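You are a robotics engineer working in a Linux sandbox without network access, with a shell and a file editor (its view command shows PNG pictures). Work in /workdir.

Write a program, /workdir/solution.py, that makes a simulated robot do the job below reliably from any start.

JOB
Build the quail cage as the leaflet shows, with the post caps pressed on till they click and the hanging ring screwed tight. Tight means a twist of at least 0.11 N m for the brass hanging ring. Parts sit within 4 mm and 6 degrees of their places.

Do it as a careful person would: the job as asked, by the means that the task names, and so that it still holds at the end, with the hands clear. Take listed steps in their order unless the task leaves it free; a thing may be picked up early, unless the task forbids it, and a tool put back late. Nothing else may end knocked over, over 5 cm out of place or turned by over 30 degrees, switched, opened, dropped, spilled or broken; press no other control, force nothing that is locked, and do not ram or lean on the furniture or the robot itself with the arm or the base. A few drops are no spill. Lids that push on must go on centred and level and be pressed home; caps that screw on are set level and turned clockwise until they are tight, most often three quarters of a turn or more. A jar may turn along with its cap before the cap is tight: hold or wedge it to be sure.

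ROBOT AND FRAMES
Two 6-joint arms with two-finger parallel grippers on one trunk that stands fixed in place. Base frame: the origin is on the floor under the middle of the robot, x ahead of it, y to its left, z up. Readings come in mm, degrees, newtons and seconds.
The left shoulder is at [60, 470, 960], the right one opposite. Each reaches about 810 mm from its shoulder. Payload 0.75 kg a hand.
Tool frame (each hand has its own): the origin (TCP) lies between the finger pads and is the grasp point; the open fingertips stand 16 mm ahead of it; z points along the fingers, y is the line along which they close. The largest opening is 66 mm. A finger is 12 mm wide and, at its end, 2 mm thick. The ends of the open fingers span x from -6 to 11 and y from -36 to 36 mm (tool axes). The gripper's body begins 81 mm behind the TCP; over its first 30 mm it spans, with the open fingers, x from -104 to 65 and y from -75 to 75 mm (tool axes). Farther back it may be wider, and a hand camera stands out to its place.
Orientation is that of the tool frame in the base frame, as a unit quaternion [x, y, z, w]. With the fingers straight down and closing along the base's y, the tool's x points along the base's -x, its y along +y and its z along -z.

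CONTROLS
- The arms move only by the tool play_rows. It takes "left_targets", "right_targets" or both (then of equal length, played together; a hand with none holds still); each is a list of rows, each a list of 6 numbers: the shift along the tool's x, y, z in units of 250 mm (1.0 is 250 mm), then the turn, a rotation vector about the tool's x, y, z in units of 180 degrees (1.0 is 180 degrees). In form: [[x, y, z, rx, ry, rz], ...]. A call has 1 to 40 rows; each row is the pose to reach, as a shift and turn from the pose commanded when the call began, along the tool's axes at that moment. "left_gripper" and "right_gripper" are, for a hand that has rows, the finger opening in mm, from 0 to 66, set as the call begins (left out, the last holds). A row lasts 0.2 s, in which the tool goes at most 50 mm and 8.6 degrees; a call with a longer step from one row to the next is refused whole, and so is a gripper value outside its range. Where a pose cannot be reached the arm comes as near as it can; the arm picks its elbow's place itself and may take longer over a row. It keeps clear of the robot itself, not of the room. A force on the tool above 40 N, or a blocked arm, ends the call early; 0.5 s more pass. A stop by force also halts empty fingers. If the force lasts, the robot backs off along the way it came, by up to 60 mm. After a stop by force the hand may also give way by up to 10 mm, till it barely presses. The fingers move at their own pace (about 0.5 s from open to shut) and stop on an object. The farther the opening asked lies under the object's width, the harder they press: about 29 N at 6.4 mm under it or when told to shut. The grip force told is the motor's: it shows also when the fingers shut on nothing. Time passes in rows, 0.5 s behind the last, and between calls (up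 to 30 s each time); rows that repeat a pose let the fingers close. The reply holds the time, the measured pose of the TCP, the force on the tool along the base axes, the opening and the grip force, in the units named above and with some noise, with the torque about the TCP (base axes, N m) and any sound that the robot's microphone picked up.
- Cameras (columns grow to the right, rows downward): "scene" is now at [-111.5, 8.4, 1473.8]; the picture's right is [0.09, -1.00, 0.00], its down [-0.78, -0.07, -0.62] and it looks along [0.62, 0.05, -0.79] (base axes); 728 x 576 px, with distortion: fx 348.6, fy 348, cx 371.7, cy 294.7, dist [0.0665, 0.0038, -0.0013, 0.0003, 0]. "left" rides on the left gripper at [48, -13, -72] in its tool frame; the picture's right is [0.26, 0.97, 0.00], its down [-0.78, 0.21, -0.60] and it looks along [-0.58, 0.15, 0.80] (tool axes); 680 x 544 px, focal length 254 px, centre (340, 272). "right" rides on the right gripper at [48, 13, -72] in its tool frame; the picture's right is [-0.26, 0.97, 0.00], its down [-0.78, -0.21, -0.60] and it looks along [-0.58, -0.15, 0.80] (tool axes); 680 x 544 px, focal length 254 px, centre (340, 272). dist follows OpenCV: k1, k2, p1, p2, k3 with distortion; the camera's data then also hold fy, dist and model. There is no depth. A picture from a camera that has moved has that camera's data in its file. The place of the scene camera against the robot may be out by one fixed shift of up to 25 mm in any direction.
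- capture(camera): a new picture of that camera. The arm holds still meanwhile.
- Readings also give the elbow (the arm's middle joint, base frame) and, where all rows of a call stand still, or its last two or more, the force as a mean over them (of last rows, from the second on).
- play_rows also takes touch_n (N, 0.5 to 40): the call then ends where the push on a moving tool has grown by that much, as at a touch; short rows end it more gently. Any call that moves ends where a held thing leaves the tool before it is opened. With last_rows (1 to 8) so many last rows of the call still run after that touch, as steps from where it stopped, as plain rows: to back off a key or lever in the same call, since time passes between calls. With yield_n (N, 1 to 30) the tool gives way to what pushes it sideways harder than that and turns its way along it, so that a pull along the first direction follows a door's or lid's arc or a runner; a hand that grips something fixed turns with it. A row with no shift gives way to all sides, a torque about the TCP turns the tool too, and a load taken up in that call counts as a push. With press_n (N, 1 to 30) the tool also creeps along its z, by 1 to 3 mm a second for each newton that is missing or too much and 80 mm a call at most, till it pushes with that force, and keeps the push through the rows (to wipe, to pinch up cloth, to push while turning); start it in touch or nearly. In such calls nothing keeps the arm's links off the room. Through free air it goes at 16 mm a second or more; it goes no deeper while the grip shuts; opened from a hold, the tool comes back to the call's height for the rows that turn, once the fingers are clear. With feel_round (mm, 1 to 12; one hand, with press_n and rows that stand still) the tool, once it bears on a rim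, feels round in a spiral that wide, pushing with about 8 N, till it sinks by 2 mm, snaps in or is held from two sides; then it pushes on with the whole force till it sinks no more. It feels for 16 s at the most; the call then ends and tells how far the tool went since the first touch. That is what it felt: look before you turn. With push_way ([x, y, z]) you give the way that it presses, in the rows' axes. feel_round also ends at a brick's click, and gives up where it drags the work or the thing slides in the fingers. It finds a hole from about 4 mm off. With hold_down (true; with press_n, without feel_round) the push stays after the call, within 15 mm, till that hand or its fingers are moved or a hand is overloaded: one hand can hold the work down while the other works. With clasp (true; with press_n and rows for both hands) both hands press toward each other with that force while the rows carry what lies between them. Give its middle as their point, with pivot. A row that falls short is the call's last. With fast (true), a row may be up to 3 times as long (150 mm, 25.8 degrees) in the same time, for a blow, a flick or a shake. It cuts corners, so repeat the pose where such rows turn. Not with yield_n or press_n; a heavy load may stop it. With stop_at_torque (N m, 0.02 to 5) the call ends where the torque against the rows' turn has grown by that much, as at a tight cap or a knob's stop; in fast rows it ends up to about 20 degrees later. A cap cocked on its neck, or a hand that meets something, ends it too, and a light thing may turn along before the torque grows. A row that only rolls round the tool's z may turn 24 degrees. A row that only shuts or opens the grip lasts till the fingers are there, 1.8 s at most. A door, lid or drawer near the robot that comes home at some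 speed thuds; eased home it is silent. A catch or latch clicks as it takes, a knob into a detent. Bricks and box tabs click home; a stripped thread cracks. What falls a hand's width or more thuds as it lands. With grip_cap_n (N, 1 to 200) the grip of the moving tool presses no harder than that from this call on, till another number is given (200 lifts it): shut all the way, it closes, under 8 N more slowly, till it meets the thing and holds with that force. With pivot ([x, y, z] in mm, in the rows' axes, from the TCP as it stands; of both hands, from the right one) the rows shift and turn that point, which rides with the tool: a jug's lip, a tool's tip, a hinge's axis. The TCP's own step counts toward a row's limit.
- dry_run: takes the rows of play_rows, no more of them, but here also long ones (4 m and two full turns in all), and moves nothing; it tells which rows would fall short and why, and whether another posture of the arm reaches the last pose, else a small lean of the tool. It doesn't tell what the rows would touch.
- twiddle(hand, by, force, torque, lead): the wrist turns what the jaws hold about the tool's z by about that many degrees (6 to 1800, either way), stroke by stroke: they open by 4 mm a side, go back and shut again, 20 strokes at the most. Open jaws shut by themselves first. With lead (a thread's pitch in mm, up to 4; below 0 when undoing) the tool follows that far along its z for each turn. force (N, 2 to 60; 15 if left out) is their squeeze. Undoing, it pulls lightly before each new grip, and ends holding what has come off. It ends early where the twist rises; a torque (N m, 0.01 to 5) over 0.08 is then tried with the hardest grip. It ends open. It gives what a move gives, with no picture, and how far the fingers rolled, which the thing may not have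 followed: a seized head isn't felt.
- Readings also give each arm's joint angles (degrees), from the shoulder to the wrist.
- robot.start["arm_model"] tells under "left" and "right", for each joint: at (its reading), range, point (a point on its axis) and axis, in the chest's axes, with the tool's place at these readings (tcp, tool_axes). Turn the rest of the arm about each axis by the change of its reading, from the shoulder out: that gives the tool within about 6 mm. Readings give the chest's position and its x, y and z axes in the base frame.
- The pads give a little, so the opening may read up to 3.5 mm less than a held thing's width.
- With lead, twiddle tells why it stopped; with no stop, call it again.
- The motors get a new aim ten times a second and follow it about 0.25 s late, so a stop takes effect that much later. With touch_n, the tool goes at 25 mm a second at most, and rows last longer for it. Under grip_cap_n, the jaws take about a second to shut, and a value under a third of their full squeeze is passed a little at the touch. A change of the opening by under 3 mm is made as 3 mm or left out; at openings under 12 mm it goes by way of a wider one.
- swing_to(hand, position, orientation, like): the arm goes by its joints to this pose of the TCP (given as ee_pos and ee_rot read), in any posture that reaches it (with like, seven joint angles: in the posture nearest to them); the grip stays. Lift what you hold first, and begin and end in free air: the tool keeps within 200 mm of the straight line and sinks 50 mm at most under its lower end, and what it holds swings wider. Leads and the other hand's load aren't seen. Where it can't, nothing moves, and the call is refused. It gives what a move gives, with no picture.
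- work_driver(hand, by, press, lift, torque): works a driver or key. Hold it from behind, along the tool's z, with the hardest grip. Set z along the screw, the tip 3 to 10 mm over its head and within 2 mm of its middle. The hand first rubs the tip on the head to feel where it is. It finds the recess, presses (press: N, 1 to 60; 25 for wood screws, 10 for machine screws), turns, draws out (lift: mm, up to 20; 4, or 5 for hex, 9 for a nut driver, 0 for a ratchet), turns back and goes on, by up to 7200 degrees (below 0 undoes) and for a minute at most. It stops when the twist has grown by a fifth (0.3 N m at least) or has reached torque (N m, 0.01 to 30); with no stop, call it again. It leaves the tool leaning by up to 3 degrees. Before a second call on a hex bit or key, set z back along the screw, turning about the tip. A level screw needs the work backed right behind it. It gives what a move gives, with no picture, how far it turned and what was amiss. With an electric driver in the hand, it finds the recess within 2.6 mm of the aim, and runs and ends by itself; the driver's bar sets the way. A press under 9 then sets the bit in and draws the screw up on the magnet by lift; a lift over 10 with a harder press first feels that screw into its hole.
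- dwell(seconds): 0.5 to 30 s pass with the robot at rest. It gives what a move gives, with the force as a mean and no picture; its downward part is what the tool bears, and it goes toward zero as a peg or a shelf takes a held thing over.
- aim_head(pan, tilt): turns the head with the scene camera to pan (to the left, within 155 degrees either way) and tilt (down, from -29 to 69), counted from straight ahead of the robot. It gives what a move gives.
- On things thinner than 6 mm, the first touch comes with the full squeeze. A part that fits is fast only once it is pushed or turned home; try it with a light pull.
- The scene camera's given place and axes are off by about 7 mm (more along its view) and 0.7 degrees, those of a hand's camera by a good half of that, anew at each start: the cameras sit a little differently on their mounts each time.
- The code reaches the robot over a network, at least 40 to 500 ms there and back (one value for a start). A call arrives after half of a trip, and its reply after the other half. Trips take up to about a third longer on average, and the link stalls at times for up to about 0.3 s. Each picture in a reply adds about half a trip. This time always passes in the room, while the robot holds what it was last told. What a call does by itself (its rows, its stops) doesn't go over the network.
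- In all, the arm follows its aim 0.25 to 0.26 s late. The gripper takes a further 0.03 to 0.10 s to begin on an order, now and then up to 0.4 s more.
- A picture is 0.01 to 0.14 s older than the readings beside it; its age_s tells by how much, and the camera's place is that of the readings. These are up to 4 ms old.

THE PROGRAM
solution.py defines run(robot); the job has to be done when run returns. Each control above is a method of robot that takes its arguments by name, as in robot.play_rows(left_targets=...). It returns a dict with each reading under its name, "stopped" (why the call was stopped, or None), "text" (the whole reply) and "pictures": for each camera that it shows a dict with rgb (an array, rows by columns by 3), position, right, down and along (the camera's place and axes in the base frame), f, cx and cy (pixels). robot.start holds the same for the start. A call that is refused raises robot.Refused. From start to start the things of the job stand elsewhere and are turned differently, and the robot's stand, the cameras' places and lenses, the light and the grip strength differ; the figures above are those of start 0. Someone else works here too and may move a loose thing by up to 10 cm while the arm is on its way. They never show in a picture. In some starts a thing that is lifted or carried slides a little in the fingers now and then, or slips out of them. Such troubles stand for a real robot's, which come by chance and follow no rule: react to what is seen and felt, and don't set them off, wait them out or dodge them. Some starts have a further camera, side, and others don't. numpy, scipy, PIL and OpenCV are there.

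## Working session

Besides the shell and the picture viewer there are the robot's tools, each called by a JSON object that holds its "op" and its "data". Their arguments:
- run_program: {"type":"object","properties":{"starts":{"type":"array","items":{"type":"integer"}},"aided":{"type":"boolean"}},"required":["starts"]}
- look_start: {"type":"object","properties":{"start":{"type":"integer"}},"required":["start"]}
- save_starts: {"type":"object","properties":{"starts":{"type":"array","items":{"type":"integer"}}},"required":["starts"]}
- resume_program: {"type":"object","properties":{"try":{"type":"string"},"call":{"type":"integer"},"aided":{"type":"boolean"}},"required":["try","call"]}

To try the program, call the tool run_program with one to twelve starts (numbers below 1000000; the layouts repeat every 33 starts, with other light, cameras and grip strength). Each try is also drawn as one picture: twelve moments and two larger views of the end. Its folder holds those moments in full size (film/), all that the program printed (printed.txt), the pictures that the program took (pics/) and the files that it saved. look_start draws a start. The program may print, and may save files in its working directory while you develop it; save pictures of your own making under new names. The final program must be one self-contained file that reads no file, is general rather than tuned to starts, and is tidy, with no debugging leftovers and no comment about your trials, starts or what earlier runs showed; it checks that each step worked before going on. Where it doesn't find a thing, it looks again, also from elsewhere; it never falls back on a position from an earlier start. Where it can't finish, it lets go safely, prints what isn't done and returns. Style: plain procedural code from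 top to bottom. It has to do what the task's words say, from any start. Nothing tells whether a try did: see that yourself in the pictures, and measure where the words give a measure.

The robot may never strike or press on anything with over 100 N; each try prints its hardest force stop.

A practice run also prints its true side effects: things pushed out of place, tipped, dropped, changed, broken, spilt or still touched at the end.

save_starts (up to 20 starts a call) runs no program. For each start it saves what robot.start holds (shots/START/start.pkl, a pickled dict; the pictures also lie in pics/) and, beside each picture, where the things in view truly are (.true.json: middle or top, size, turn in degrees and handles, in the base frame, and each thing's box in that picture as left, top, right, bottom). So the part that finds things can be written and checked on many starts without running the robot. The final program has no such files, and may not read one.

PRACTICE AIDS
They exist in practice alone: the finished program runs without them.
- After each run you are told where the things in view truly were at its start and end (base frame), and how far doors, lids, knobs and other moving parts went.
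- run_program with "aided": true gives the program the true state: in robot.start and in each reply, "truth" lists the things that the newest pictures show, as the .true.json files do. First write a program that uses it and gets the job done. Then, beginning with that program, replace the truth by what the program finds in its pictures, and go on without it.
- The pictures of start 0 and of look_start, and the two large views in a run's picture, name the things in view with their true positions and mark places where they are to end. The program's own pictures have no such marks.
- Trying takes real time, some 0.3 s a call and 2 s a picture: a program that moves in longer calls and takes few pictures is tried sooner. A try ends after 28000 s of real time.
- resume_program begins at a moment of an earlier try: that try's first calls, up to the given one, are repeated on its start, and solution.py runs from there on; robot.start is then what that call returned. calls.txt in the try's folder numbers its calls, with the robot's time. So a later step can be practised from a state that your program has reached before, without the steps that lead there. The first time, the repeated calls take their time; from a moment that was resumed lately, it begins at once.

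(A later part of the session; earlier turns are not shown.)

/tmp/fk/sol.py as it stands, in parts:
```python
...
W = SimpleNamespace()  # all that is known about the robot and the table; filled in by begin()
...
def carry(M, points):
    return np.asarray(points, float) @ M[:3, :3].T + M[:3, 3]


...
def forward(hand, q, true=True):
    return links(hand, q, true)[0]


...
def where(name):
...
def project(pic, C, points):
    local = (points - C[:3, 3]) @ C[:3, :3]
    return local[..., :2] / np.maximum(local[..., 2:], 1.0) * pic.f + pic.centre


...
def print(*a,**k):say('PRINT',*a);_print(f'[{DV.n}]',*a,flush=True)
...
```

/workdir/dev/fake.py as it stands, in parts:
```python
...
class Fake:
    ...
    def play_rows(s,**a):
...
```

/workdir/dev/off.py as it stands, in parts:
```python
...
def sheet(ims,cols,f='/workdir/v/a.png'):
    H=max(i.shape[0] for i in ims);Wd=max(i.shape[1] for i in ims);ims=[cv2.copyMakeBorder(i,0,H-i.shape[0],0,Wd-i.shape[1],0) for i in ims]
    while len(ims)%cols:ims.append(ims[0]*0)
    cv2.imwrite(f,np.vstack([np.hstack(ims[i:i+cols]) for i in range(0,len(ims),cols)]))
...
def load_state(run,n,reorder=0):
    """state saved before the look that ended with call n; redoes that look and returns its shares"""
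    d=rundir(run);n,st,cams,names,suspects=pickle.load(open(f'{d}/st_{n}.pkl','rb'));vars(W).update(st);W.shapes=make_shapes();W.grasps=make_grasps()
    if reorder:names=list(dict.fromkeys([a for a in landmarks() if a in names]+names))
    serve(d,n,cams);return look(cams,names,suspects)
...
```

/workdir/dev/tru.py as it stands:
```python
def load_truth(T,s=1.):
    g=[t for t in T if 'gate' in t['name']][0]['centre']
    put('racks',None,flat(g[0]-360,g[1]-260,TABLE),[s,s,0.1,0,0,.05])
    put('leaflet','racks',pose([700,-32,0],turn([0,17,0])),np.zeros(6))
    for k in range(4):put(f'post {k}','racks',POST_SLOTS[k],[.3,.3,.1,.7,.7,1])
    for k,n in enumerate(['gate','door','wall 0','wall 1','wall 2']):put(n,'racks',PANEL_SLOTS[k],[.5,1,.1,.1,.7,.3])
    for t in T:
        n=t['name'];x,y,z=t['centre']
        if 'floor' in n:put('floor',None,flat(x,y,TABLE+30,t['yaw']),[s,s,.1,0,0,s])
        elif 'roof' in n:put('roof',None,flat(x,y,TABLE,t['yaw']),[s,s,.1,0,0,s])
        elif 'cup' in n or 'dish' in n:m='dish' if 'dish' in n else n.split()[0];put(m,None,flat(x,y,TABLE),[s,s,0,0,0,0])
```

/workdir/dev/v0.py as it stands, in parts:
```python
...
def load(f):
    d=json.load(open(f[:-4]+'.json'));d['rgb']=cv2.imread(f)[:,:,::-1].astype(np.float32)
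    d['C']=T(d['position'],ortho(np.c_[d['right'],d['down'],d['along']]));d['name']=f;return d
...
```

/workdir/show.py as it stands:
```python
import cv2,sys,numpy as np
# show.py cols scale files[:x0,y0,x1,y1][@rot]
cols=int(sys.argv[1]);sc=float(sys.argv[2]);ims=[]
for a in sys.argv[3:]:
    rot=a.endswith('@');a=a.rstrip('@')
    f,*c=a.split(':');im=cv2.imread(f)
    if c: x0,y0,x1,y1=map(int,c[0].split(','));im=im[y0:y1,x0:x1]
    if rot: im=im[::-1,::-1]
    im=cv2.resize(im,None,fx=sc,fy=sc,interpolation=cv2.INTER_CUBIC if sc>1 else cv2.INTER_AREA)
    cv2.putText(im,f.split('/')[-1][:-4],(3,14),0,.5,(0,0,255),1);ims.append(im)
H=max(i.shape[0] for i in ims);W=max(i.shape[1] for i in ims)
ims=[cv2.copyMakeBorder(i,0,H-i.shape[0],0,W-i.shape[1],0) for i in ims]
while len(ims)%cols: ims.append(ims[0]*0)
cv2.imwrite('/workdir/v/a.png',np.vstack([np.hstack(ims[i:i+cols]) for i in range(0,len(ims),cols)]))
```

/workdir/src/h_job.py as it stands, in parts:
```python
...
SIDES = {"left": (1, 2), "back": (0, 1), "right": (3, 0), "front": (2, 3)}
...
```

```bash
cd /workdir && cat > /tmp/t4.py <<'EOF'
import pickle,glob,re,numpy as np
np.set_printoptions(precision=1,suppress=True,linewidth=200)
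# all lifts of walls at elbow < 48, and the travel after them
for d in sorted(glob.glob('/workdir/runs/02[234]_*')):
    try:L=pickle.load(open(d+'/log.pkl','rb'))
    except Exception:continue
    last={}
    stops=[int(m[1]) for m in re.finditer(r'\[(\d+) \d+s\] STOPPED play_rows.*force',open(d+'/log.txt').read())]
    for i,(n,h,(q0,a0),q,aim,way,free,held,want,F,T) in enumerate(L):
        if held and not last.get(h) and q0[2]<50:print(d[-11:],n,held,q0[1:5],'->',q[1:5],'lag',(q-aim)[1:3],F,'| next',L[i+1][0],L[i+1][3][1:3],[s for s in stops if n<=s<n+8])
        last[h]=held
EOF
python3 /tmp/t4.py | cut -c1-220; python3 dev/lg.py 023_start7 549 575 m p | cut -c1-200; grep -n "STOPPED" runs/023_start7/log.txt | cut -c1-150
```

```text
/022_start0 240 post 0 [51.8 47.6 19.9 57.3] -> [50.7 43.4 19.1 62.3] lag [3.5 0.4] [-2.9, 2.0, -6.8] | next 242 [ 14.1 101.2] []
/022_start0 816 cap 3 [64.7 48.5 18.  33.3] -> [60.7 49.5 16.5 36. ] lag [ 3.3 -0.3] [21.2, 10.5, -7.3] | next 818 [42.7 86.4] []
022_start11 791 cap 3 [67.9 48.8 29.5 16.1] -> [63.2 50.7 25.5 18.5] lag [ 3.5 -0.4] [17.9, 8.1, -9.3] | next 794 [44.  92.8] []
022_start12 415 wall 2 [48.9 49.4  1.3 80.3] -> [47.7 43.   1.3 87.7] lag [3.  0.9] [-2.4, 0.8, -7.2] | next 418 [15.1 68.3] []
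022_start15 207 post 0 [50.4 49.7 21.4 54.9] -> [48.9 45.5 19.9 60. ] lag [3.1 0.9] [0.8, 0.0, -6.7] | next 209 [ 14.5 100. ] []
022_start24 314 post 3 [ 57.3  47.9 -48.5  45.3] -> [ 54.7  46.3 -45.5  48. ] lag [3.2 0.9] [-0.7, -1.1, -6.7] | next 317 [32.2 84.8] []
022_start24 349 wall 2 [53.  40.4 -2.4 78.6] -> [53.4 30.9 -2.3 87.9] lag [0.8 0. ] [-26.7, 5.3, -5.8] | next 352 [-25.4 112.8] []
022_start24 747 cap 3 [65.6 43.8 -6.8 41.5] -> [62.3 44.1 -6.5 45. ] lag [ 3.6 -0.4] [1.2, 0.0, -6.3] | next 750 [43.8 81.1] []
022_start25 75 cap 0 [67.6 36.6 -9.4 62.1] -> [64.1 36.6 -9.2 65.4] lag [3.2 0.7] [-1.9, 5.3, -6.2] | next 79 [37.9 89. ] []
022_start25 836 ring [66.  42.9 25.3 59.9] -> [62.5 43.3 24.5 62.8] lag [ 3.3 -0.1] [20.5, -0.6, -6.7] | next 838 [47.3 73.4] []
/022_start3 369 wall 2 [50.3 46.3  7.3 77.8] -> [49.5 39.2  7.3 85.6] lag [3.1 0.5] [-1.7, 1.4, -6.5] | next 372 [11.6 72.6] []
/022_start5 221 post 0 [50.8 48.6 21.9 56.9] -> [49.4 44.1 20.7 62. ] lag [3.1 0.7] [-0.7, 1.9, -7.0] | next 223 [16.3 97.2] []
/022_start7 358 post 3 [ 56.2  49.7 -47.1  44. ] -> [ 53.9  47.4 -43.5  47.3] lag [3.5 0.2] [-2.8, -1.8, -6.6] | next 361 [35.4 78.3] []
/022_start7 433 wall 2 [55.4 38.4 18.3 81.9] -> [53.7 34.1 18.4 86.1] lag [1.8 0.4] [-1.3, -0.4, -7.3] | next 436 [-26.  113.1] []
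023_start10 327 post 2 [ 56.1  44.6 -33.   55.1] -> [ 53.9  42.1 -31.5  58.7] lag [3.  1.1] [-1.1, -1.2, -7.2] | next 329 [49.9 45. ] []
023_start10 384 post 3 [ 64.9  37.2 -58.2  46.9] -> [ 62.1  36.1 -55.1  49. ] lag [3.3 0.7] [0.9, 0.8, -7.7] | next 387 [36.8 79.7] []
023_start10 468 wall 2 [53.1 41.9  4.  79.6] -> [52.7 34.8  4.1 87.3] lag [0.4 1.3] [-19.1, 1.4, -3.7] | next 471 [-29.1 115.8] []
023_start10 668 roof [ 60.2  49.1 -15.1  31.6] -> [ 57.1  48.8 -13.3  34.7] lag [4.  0.8] [0.3, 0.9, -9.4] | next 671 [39.4 43.7] []
023_start13 360 post 3 [ 51.5  47.8 -17.1  64.7] -> [ 50.4  42.6 -16.4  70.5] lag [3.3 0.2] [0.2, -0.1, -5.9] | next 363 [31.1 74.8] []
023_start13 393 wall 2 [50.9 46.2 -1.8 83.3] -> [49.9 39.8 -1.7 90.6] lag [2.8 1.5] [-0.6, 0.6, -7.3] | next 396 [-26.3 113.9] []
023_start26 191 blue [ 66.9  49.4 -60.2  54.2] -> [ 62.5  51.5 -58.8  55.5] lag [3.3 0. ] [18.5, -12.3, -9.7] | next 194 [-26.5 113.5] []
/023_start3 340 wall 2 [51.2 47.8  7.5 75.8] -> [50.1 40.9  7.4 83.6] lag [ 3.3 -0.1] [10.1, -5.3, -3.9] | next 343 [12. 75.] []
/023_start4 228 post 0 [51.2 48.2 17.1 55.1] -> [50.2 43.8 16.3 60.4] lag [3.3 0.5] [-1.2, 1.8, -6.8] | next 230 [ 13.5 101.3] []
/023_start6 249 post 0 [51.5 47.5 20.3 57.9] -> [50.8 42.5 19.4 63.3] lag [ 3.8 -0.2] [-1.3, 2.9, -7.6] | next 251 [ 14.1 100.9] []
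/023_start6 378 post 3 [ 53.4  46.8 -21.1  58.3] -> [ 51.9  42.6 -20.1  63.6] lag [ 3.5 -0. ] [-1.4, -0.8, -6.8] | next 381 [27.8 82.9] []
/023_start6 799 cap 3 [ 66.8  45.3 -39.2  64.7] -> [ 63.   46.5 -38.5  66.5] lag [3.9 0. ] [19.8, 11.7, -7.3] | next 802 [28.1 82.2] []
/023_start7 329 post 3 [ 56.6  49.4 -47.8  44.3] -> [ 53.9  47.5 -44.4  47.6] lag [3.1 0.7] [7.6, 7.6, -4.8] | next 332 [34.3 80.8] []
/023_start7 406 wall 2 [55.1 37.7 19.2 83.7] -> [55.3 34.2 18.2 87.8] lag [0.7 1.3] [-25.0, 5.4, -14.0] | next 412 [55.8 31.8] [409, 411]
/023_start8 231 post 0 [52.6 46.4 19.1 61.8] -> [50.8 43.3 18.4 66.1] lag [2.5 1.9] [0.4, -1.3, -7.3] | next 233 [23.8 85.9] []
/023_start8 314 post 2 [ 56.4  44.8 -33.3  55.4] -> [ 54.7  40.9 -31.5  59.7] lag [ 3.5 -0. ] [-0.6, 0.5, -5.2] | next 316 [49.9 46.2] []
/023_start8 347 post 3 [ 65.2  37.8 -58.9  46.9] -> [ 62.4  36.2 -55.6  49.2] lag [3.5 0.3] [0.8, 0.8, -7.4] | next 350 [36.9 81.9] []
/023_start8 382 wall 2 [54.3 40.9  5.7 79.8] -> [54.5 33.9  5.5 87.2] lag [1.2 1.3] [-14.8, 1.1, -4.6] | next 385 [-26.7 113.5] []
024_start67 104 cap 1 [ 64.5  44.4 -23.4  75. ] -> [ 60.4  45.3 -23.2  77.8] lag [2.6 1.3] [-1.1, -0.9, -6.0] | next 108 [44.9 77.2] []
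024_start67 127 cap 0 [67.6 47.2  7.6 20.2] -> [63.1 49.4  7.1 22.8] lag [3.2 0.3] [10.8, -17.3, -7.0] | next 130 [47.2 82.7] []
024_start67 531 wall 2 [60.  38.  43.6 72.9] -> [54.  40.9 43.  74.5] lag [2.8 0.6] [26.8, -5.1, -1.6] | next 534 [28.9 58.1] []
024_start67 632 wall 1 [51.6 47.5 22.3 74.5] -> [49.8 42.5 21.5 80.9] lag [2.9 1.1] [-2.2, 0.6, -7.5] | next 635 [-27.5 113.8] []
024_start68 538 wall 2 [49.5 49.5  9.8 75.4] -> [47.9 43.8  9.7 82.7] lag [2.9 0.8] [-1.3, 1.2, -6.9] | next 541 [15.7 68. ] []
024_start69 393 wall 2 [51.  46.9  7.4 77.1] -> [49.8 39.9  7.2 84.9] lag [ 3.2 -0.4] [-3.8, 1.7, -6.4] | next 396 [11.2 74.9] []
024_start70 216 post 0 [51.7 48.2 17.7 55.5] -> [50.7 43.4 16.9 60.9] lag [3.6 0. ] [-1.2, 1.9, -6.8] | next 218 [15.5 99.2] []
024_start73 331 post 3 [ 56.5  49.5 -48.1  44.4] -> [ 54.   47.7 -45.1  47.4] lag [3.2 0.9] [0.8, -1.0, -6.4] | next 334 [34.5 80.4] []
024_start73 602 wall 2 [59.8 42.5 51.2 83.1] -> [52.3 48.3 51.1 84.3] lag [ 3.5 -0.6] [24.5, 2.0, -3.7] | next 605 [-26.2 112.9] []
024_start73 1102 ring [ 66.3  43.1 -26.7  57.1] -> [ 62.5  44.1 -26.   59.6] lag [3.3 0.4] [19.8, -3.5, -7.3] | next 1104 [45.3 78.7] []
024_start76 311 post 2 [ 55.4  46.9 -35.1  53.4] -> [ 53.4  43.7 -33.2  57.5] lag [3.2 0.6] [-1.7, -1.9, -6.4] | next 313 [49.1 48. ] []
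024_start76 340 post 3 [ 65.6  36.4 -59.1  47.7] -> [ 63.2  34.6 -55.7  49.9] lag [ 3.8 -0.5] [-0.6, -0.8, -7.1] | next 343 [37.8 80. ] []
024_start76 544 wall 2 [53.2 47.1 36.3 77.1] -> [47.9 49.  35.9 80.3] lag [ 3.4 -0.5] [15.5, 0.6, -3.3] | next 547 [24.6 61.1] []
024_start76 764 roof [ 59.9  49.9 -16.7  31. ] -> [ 57.4  49.2 -15.2  34.8] lag [5.9 0.6] [-1.1, -1.1, -10.3] | next 767 [38.2 49.1] []
024_start81 315 post 3 [ 54.8  43.9 -23.9  60.8] -> [ 53.6  39.6 -23.   65.7] lag [3.1 0.9] [1.5, 1.1, -6.1] | next 318 [30.4 77.9] []
024_start83 92 cap 2 [ 66.7  49.2 -51.9  43.1] -> [ 62.1  51.2 -50.3  44.8] lag [3.  0.3] [5.5, -20.4, -8.1] | next 96 [ 36.8 104.3] []
024_start84 414 wall 2 [50.7 49.3 24.  77.1] -> [49.3 43.2 23.5 84.1] lag [3.2 0.7] [0.1, -0.6, -5.5] | next 416 [-26.5 113.7] []
024_start86 211 post 0 [51.1 49.2 21.1 60.4] -> [49.7 45.4 20.  64.9] lag [3.1 0.8] [7.8, -8.8, -3.7] | next 213 [23.  87.9] []
024_start86 287 post 2 [ 55.4  46.9 -36.4  52.7] -> [ 52.7  45.4 -34.4  55.6] lag [3.1 1.2] [-1.9, -2.3, -7.1] | next 289 [50.5 44.5] []
024_start86 321 post 3 [ 64.7  38.7 -61.2  45.1] -> [ 61.9  37.4 -58.3  47.1] lag [3.4 0.5] [4.5, 4.9, -6.5] | next 324 [38.6 79.4] []
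024_start92 337 post 3 [ 52.1  49.5 -25.3  55.6] -> [ 50.4  46.3 -24.   60.5] lag [3.3 0.5] [0.3, 0.6, -6.9] | next 340 [28.4 82.5] []

561:[401 674s] STOPPED play_rows stopped in row 6 (left hand): the force on the tool passed its limit at 45 N (the readings are from after the stop); 
563:[402 676s] STOPPED play_rows stopped in row 5 (left hand): the force on the tool passed its limit at 48 N (the readings are from after the stop); 
568:[405 683s] STOPPED play_rows stopped in row 5 (left hand): the force on the tool passed its limit at 58 N (the readings are from after the stop); 
576:[409 687s] STOPPED play_rows stopped in row 5 (left hand): the force on the tool passed its limit at 40 N (the readings are from after the stop); 
580:[411 690s] STOPPED play_rows stopped in row 3 (left hand): the force on the tool passed its limit at 40 N (the readings are from after the stop); 
587:[415 694s] STOPPED play_rows stopped in row 4 (left hand): the force on the tool passed its limit at 40 N (the readings are from after the stop); 
595:[419 699s] STOPPED play_rows stopped in row 3 (left hand): the force on the tool passed its limit at 40 N (the readings are from after the stop); 
598:[421 701s] STOPPED play_rows stopped in row 3 (left hand): the force on the tool passed its limit at 40 N (the readings are from after the stop); 
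604:[425 706s] STOPPED play_rows stopped in row 4 (left hand): the force on the tool passed its limit at 40 N (the readings are from after the stop); 
605:[425 708s] PRINT STOPPED AS the left arm was stopped: stopped in row 4 (left hand): the force on the tool passed its limit at 40 N (the readings a
647:[428 709s] STOPPED play_rows stopped in row 4 (left hand): the force on the tool passed its limit at 44 N (the readings are from after the stop); 
652:[430 712s] STOPPED play_rows stopped in row 3 (left hand): the force on the tool passed its limit at 40 N (the readings are from after the stop); 
```

```bash
cd /workdir && grep -n "CK\|PRINT" runs/024_start67/log.txt | cut -c1-110 | sed -n 1,30p; python3 dev/lg.py 024_start67 622 745 | cut -c1-250
```

```text
1:[0 0s] CK survey  wall 1 cpu 1
32:[32 68s] CK clear_away dish None wall 101 cpu 12
52:[53 98s] CK clear_away blue None wall 152 cpu 17
71:[74 133s] CK clear_away yellow None wall 211 cpu 25
91:[95 167s] CK clear_away cap 1 None wall 266 cpu 34
106:[118 207s] CK clear_away cap 3 None wall 325 cpu 38
107:[118 207s] CK clear_away ring left wall 325 cpu 38
108:[118 207s] CK clear_away cap 0 left wall 325 cpu 38
127:[138 242s] CK clear_away cap 2 right wall 378 cpu 40
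128:[138 242s] CK draw_floor  wall 378 cpu 40
290:[294 487s] PRINT Trying again: the floor does not come to the building place
293:[296 490s] CK place_cup dish wall 842 cpu 68
319:[326 533s] CK place_cup blue wall 919 cpu 73
343:[351 566s] CK place_cup yellow wall 977 cpu 77
366:[385 620s] CK place_post  wall 1060 cpu 82
385:[419 661s] CK place_post  wall 1136 cpu 85
405:[450 700s] CK place_post  wall 1208 cpu 88
424:[479 739s] CK place_post  wall 1279 cpu 91
443:[517 786s] CK place_wall left wall 1382 cpu 94
473:[574 871s] CK place_wall back wall 1599 cpu 100
504:[619 950s] CK place_wall right wall 1764 cpu 116
562:[725 1133s] CK place gate wall 2102 cpu 127
631:[850 1305s] PRINT Trying again: the gate does not go into its place
707:[974 1476s] PRINT Trying again: the gate does not go into its place
780:[1097 1632s] PRINT Trying again: the gate does not go into its place
850:[1219 1797s] PRINT Trying again: the gate does not go into its place
927:[1353 1981s] PRINT Trying again: the gate does not go into its place
991:[1487 2176s] PRINT STOPPED AS the gate does not go into its place
1036:[1545 2252s] PRINT FINISHED
1037:[1545 2252s] CK end wall 4449 cpu 216
624 l w1=92 | wall 1[5.6 0.2 0.4]t0/0.3
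626 l w1=90 | wall 1[6.1 0.2 0.4]t0/0.3
631 fingers 0 2.4 30.6
633 l w1=98 | wall 1[ 5.9 -1.3 -0.9]t0/0.8
639 rl dish=100 p2=85 p3=73 f=54 w1=86 dish:[-0.6 2. -0.2 0.1 0.2 -0.] blue:[-0.5 2.1 0.1 0.1 0.2 -0.1] yellow:[-0.5 2. -0.2 0.1 0.2 -0.1] p 0:[-0.4 1.9 -0.3 0.1 0.2 -0.1] p 1:[-0.4 2.1 0.3 0.1 0.2 -0.1] p 2:[-0.6 2. -0.6 0.1 0.2 -0.5 | F[ 7. -0.2] w
643 rl dish=99 blue=64 p1=83 p2=75 p3=89 f=51 w1=87 p 0:[-0.8 1.6 -0.1 0.1 0.1 0.2] w 1:[0.1 1.4 5.2 -0.7 0. 0.1] | F[6.5 1. ] wall 1[0. 0.5 0.6]t0/0.5
648 rl dish=97 blue=68 yellow=100 p0=19 p1=92 p2=70 p3=75 f=36 w1=92 w 1:[1.4 -2. -0.4 -0.2 0. -0.2] | F[7.2 1.9] wall 1[-0.1 -0.3 0. ]t0/0.5
653 rl dish=95 blue=51 p1=92 p2=80 p3=93 f=91 w1=92 w 1:[0.1 -2. -0.5 -0.1 -0.2 0.] | F[6.7 1.4] wall 1[-0.8 -0.6 -0.6]t1/0.6
658 rl dish=100 blue=76 yellow=100 p0=52 p1=88 p2=91 p3=74 f=55 w1=89 dish:[-2. 0.5 -0. 0. -0.1 -0.1] blue:[-1.9 0.6 -0. 0. -0.1 -0.1] yellow:[-1.9 0.5 0.1 0. -0.1 -0.1] p 0:[-1.8 0.3 0.1 -0.4 -1. 0.3] p 1:[-1.8 0.7 -0.3 -0.3 0.3 -0.2 | F[4.7 1.9] wa
662 rl dish=100 blue=69 p1=70 p2=73 p3=75 f=36 w1=97 w 1:[1. -1.9 1.3 -0.1 -0.1 0.] | F[5. 1.5] wall 1[ 0. -0.2 -0.7]t1/1.1
671 lowered to 125.1
673 rl dish=100 blue=76 p0=84 p1=70 p2=81 p3=79 f=41 w1=95 w 1:[1. -1.6 0.2 0.2 -0.1 0.] | F[5.5 1.2] wall 1[ 0. -0.3 -0.2]t0/0.1
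680 lowered to 10.2
680 go_on 10.2
685 rl dish=96 blue=44 yellow=100 p0=76 p1=95 p2=72 p3=88 f=41 w1=88 p 1:[1.1 0.2 -0.1 -3. -0.1 -0.5] p 2:[0.7 -0.3 0. 3.4 0.5 -0.2] p 3:[0.7 0.1 0.1 3.7 0.3 -0.2] w 1:[2.3 -0.2 10.3 1. 0.1 -0.8] | F[6.3 1.2] post 1[ 0. -3.3 -2. ]t5/3.4 wall 1[-0.5 1
690 l dish=99 blue=87 yellow=86 p0=68 p3=62 f=43 w1=93 dish:[0.3 1.7 -0. -0. -0. 0.] blue:[0.3 1.7 -0.1 -0. -0. 0.] yellow:[0.3 1.7 -0.1 -0. -0. 0.] p 0:[0.3 1.8 -0.1 0.1 -0. -0.2] p 1:[0.2 1.7 -0. 0.1 -0.1 0.1] p 2:[0.3 1.7 -0. 0.1 - | F[6.6 2.9] po
692 l dish=92 blue=85 yellow=95 p0=83 p3=69 f=35 w1=90 | F[6.7 2.8] post 1[-0.2 -3.5 -2. ]t5/3.3 wall 1[-0.3 1. -1.2]t2/1.1
695 fingers 0 2.4 31.4
696 lowered to 8.4
701 rl dish=94 blue=73 yellow=80 p0=75 p2=92 p3=65 f=62 w1=75 | F[5.7 2.5] post 1[ 0.4 -3.1 -1.8]t5/3.2 wall 1[ 0. 1.7 -7.5]t2/0.8
705 try slid wall 1 [0.3 0.6 5.7 1.6 -0.3 0.2]
705 rl dish=90 blue=74 yellow=79 p0=85 p1=91 p3=75 f=58 w1=88 p 1:[0.1 0.1 -0. -2. -0.4 -0.1] w 1:[0.1 -0.2 6.6 1.4 -0.5 0.1] | F[5.7 2.5] wall 1[-0.5 -0.2 -0.9]t2/2.0
709 r dish=79 blue=66 yellow=100 p1=82 f=54 w1=90 | F[5.6 1.6] wall 1[-0.4 -0.3 -0.7]t2/2.1
711 r dish=87 blue=65 yellow=97 p1=75 f=46 w1=96 | F[5.6 1.3] wall 1[-0.5 -0.7 -0.7]t2/2.1
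714 fingers 0 2.4 31.1
716 lowered to 3.8
721 lr dish=90 blue=59 yellow=98 p0=96 p1=65 f=20 w1=94 w 1:[2.1 -0.5 1.5 -0.2 0.6 -0.6] | F[ 5.3 -0.3] post 2[ 1.3 3.9 -1.2]t5/3.4 post 3[-0.6 2.6 -1.8]t6/4.7 wall 1[ 0. 2.4 -3. ]t2/0.6
725 lr dish=88 blue=60 yellow=95 p0=89 p1=92 p3=76 f=29 w1=90 w 1:[0.7 -0.8 2.1 -0.2 -0.2 0.] | F[5.9 0.5] post 2[ 1.4 4. -1.1]t5/3.4 wall 1[-0.1 1.2 -0.8]t2/0.6
725 sits wall 1 True [3.4 4.4]
725 CK place gate
731 l gate=32 | gate[6.8 1.3 0. ]t0/0.5
733 l gate=31 | gate[6.8 1.3 0. ]t0/0.5
740 fingers 0 2.6 31.1
742 l gate=68 gate:[1.1 -1.8 0.2 -0.3 0.7 -0.] | gate[ 4.8 -0.8 0.8]t0/0.8
```

```bash
cd /workdir && grep "est-true" runs/024_start67/log.txt | awk -F'[][ ]' '$2>=612 && $2<=685' | sed 's/dish[^t]*t[^ ]* //;s/blue[^t]*t[^ ]* //;s/yellow[^t]*t[^ ]* //;s/  */ /g' | cut -c1-260; python3 - <<'EOF'
import pickle,numpy as np
np.set_printoptions(precision=1,suppress=True,linewidth=200)
exec(open('dev/off.py').read())
L=pickle.load(open('runs/024_start67/log.pkl','rb'))
for n,h,(q0,a0),q,aim,way,free,held,want,F,T in L:
    if 662<=n<=681 and h=='left':print(n,forward(h,q,False)[:3,3] if 0 else '',q,F,T)
EOF
python3 show.py 2 0.75 runs/024_start67/o_0661.jpg runs/024_start67/o_0662.jpg runs/024_start67/o_0672.jpg runs/024_start67/o_0673.jpg
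```

```text
[619 950s] est-true post 0[ 9.2 -2.9 -1.7]t0/1.1 post 1[ 7.8 -1.9 -2. ]t0/0.3 post 2[ 7.4 -1.5 -1.1]t0/0.6 post 3[ 7.4 -1.1 -0.6]t0/0.5 floor[ 7.6 -2.3 -0.1]t0/0.2 wall 0[ 6.8 0. -5.4]t0/1.3
[624 970s] est-true wall 1[5.6 0.2 0.4]t0/0.3
[626 971s] est-true wall 1[6.1 0.2 0.4]t0/0.3
[633 979s] est-true wall 1[ 5.9 -1.3 -0.9]t0/0.8
[639 991s] est-true post 0[ 9. -1. -2.]t0/1.3 post 1[ 7.6 0.1 -1.8]t0/0.3 post 2[ 7.1 0.3 -1.7]t0/0.5 post 3[ 7.2 0.7 -0.6]t0/0.3 floor[ 7. -0.2 -0.3]t0/0.2 wall 1[ 7.4 -2. -5.5]t1/0.5
[643 999s] est-true post 0[ 8.3 0.5 -2.1]t0/1.4 post 1[ 6.2 0.9 -1.8]t0/0.2 post 2[ 7. 1.6 -1.8]t0/0.3 post 3[ 6.6 1.3 -0.8]t0/0.2 floor[ 6.5 1. -0.4]t0/0.2 wall 1[6.5 1.5 0.2]t0/0.5
[648 1010s] est-true post 0[ 9. 1. -1.7]t0/1.4 post 1[ 7.2 1.9 -1.7]t0/0.1 post 2[ 7.4 2.3 -1.8]t0/0.3 post 3[ 7.2 1.6 -1.1]t0/0.3 floor[ 7.2 1.9 -0.4]t0/0.1 wall 1[ 7.1 1.6 -0.4]t0/0.5
[653 1021s] est-true post 0[ 8.2 0.7 -1.6]t0/1.3 post 1[ 6.2 1.3 -2. ]t0/0.2 post 2[ 7.2 1.9 -1.5]t0/0.2 post 3[ 6.6 0.9 -1.3]t0/0.3 floor[ 6.7 1.4 -0.4]t0/0.0 wall 1[ 5.9 0.8 -1. ]t1/0.6
[658 1033s] est-true post 0[ 5. 1.6 -1.5]t0/0.2 post 1[ 4.9 2.3 -2.3]t0/0.5 post 2[ 5. 2.4 -1.4]t0/0.3 post 3[ 4.8 1.7 -1.5]t0/0.3 floor[ 4.7 1.9 -0.4]t0/0.1 wall 1[ 4.6 1.4 -1.6]t1/1.0
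[662 1042s] est-true post 0[ 4.9 1.7 -1.4]t0/0.2 post 1[ 4.9 1.4 -2.2]t0/0.5 post 2[ 5.7 2.4 -1.4]t0/0.1 post 3[ 5.5 0.9 -1.6]t0/0.2 floor[ 5. 1.5 -0.4]t0/0.1 wall 1[ 5. 1.3 -1.1]t1/1.1
[673 1051s] est-true post 0[ 4.9 1.9 -1.4]t0/0.1 post 1[ 4.3 0.8 -2.1]t0/0.6 post 2[ 6.5 2.3 -1.5]t0/0.2 post 3[ 6.1 1.1 -1.6]t1/0.4 floor[ 5.5 1.2 -0.4]t0/0.2 wall 1[ 5.5 0.9 -0.6]t0/0.1
[685 1066s] est-true post 0[ 6.1 2.1 -1.5]t0/0.5 post 1[ 6.3 -2.1 -2.4]t5/3.4 post 2[ 7.8 1.5 -1.6]t3/3.4 post 3[ 6.2 1.5 -1.8]t4/4.1 floor[ 6.3 1.2 -0.4]t0/0.1 wall 1[ 5.8 3. -1.7]t2/1.0
663  [ 59.12  21.49  67.84  13.1   73.64 148.  ] [-6.2, 12.1, -4.9] [-0.09, 0.03, 0.06]
664  [ 59.13  21.49  67.82  13.11  73.62 148.  ] [-7.9, 11.9, -5.7] [-0.21, -0.04, 0.07]
665  [ 59.11  21.54  67.71  13.1   73.93 147.9 ] [-9.6, 13.9, -7.1] [-0.17, -0.09, 0.12]
666  [ 59.08  21.61  68.01  12.99  73.46 147.8 ] [9.2, -15.9, 4.0] [0.15, 0.17, -0.1]
667  [ 59.08  21.59  68.7   12.99  72.81 147.8 ] [10.4, -14.6, 5.1] [0.14, 0.2, -0.09]
668  [ 58.96  21.52  69.05  13.18  72.48 147.5 ] [7.9, -14.1, 4.1] [0.22, 0.08, -0.03]
669  [ 59.01  21.51  70.22  13.2   71.46 147.5 ] [10.5, -14.0, 3.9] [0.27, 0.06, -0.02]
670  [ 58.99  21.5   70.49  13.29  71.07 147.4 ] [9.0, -13.8, 3.7] [0.25, 0.07, -0.05]
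671  [ 59.    21.64  71.35  13.5   70.17 147.3 ] [0.9, -1.5, 4.5] [0.25, 0.06, -0.02]
674  [ 58.98  21.7   74.82  13.79  66.25 146.5 ] [8.4, -13.5, 2.8] [0.24, 0.07, -0.06]
675  [ 58.99  22.3   78.04  14.19  62.43 145.5 ] [-0.1, -1.2, 3.9] [0.2, 0.04, -0.04]
676  [ 59.    22.98  80.73  14.7   59.13 145.1 ] [1.6, -3.7, 4.7] [0.25, 0.07, -0.04]
677  [ 59.03  24.2   82.88  15.1   55.76 144.  ] [1.9, -3.2, 4.1] [0.27, 0.08, -0.05]
678  [ 58.9   25.46  84.66  15.39  52.95 143.4 ] [1.5, -2.3, 4.9] [0.15, 0.32, -0.14]
679  [ 59.03  26.31  86.51  16.21  49.44 142.3 ] [1.0, -2.3, 9.2] [0.29, 0.18, -0.13]
680  [ 59.07  26.4   86.64  16.19  48.96 142.5 ] [1.1, -3.6, 10.3] [0.23, 0.3, -0.17]
```

View /workdir/v/a.png

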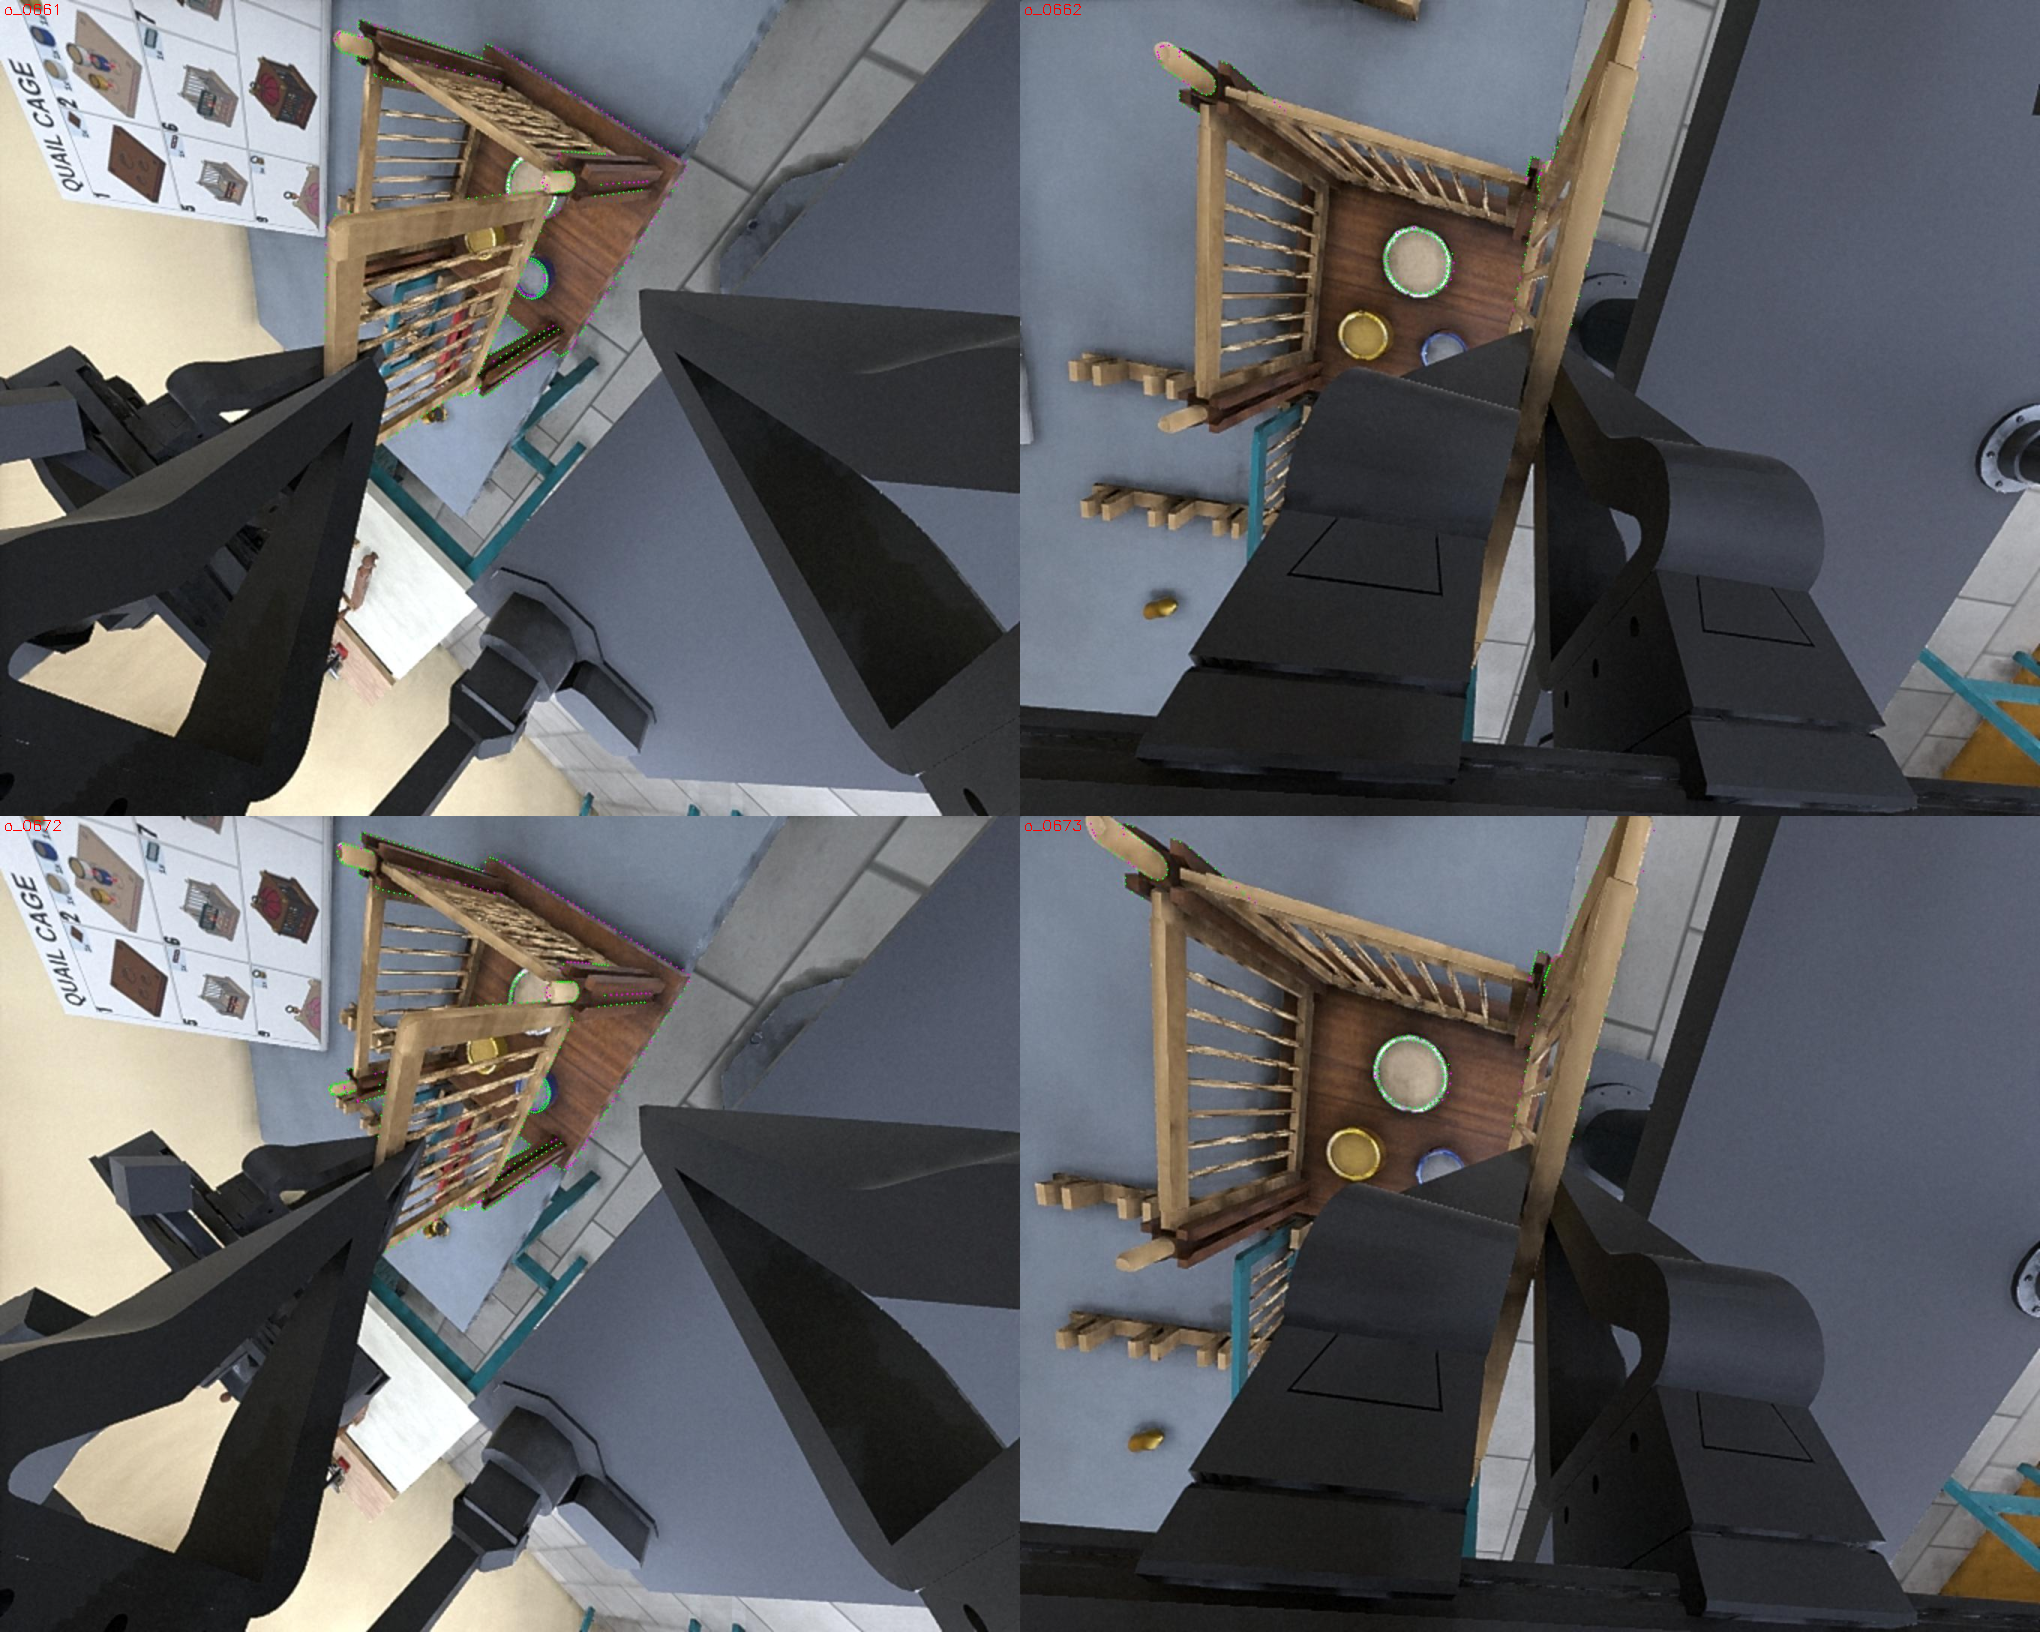

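```bash
cd /workdir && cat > /tmp/t5.py <<'EOF'
exec(open('dev/off.py').read())
ims=[]
def cropat(pic,p,R=30,size=330):
    C=where(pic.eye);u0=project(pic,C,p);r=pic.f*R/max((p-C[:3,3])@C[:3,2],30);sc=size/2/r
    return cv2.warpAffine(np.clip(pic.rgb*1.3,0,255).astype(np.uint8)[:,:,::-1].copy(),np.array([[sc,0,size/2-sc*u0[0]],[0,sc,size/2-sc*u0[1]]]),(size,size),flags=cv2.INTER_CUBIC)
for n in (662,673,685,701):
    load_state('024_start67',n)
    print(n,W.post_at,[ (carry(where('wall 1'),[x,0,0])).round(1) for x in(-78,78)],[carry(where(W.post_at[c]),[0,0,140]).round(1) for c in SIDES['right']])
    for c in SIDES['right']:
        p=carry(where(W.post_at[c]),[0,0,135])
        for pic in W.pics:ims.append(cropat(pic,p))
sheet(ims,4)
EOF
timeout 500 python3 /tmp/t5.py
```

```text
662 {2: 'post 0', 3: 'post 1', 1: 'post 2', 0: 'post 3'} [array([296.9, -78. , 915.9]), array([297.5,  78. , 912.9])] [array([298.3,  87.9, 902.3]), array([296.5, -83.3, 902.9])]
673 {2: 'post 0', 3: 'post 1', 1: 'post 2', 0: 'post 3'} [array([297.8, -78.1, 887.8]), array([299.1,  77.9, 887.9])] [array([298.9,  87.3, 902.4]), array([297.1, -84.4, 902.9])]
685 {2: 'post 0', 3: 'post 1', 1: 'post 2', 0: 'post 3'} [array([298.3, -76.7, 771.4]), array([301.2,  79.3, 774.3])] [array([299.8,  94.7, 902. ]), array([298.5, -93.2, 902.6])]
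701 {2: 'post 0', 3: 'post 1', 1: 'post 2', 0: 'post 3'} [array([297.2, -76. , 762.5]), array([301.2,  80. , 764.2])] [array([299.5,  96.1, 902. ]), array([296.8, -94.5, 902.5])]
```

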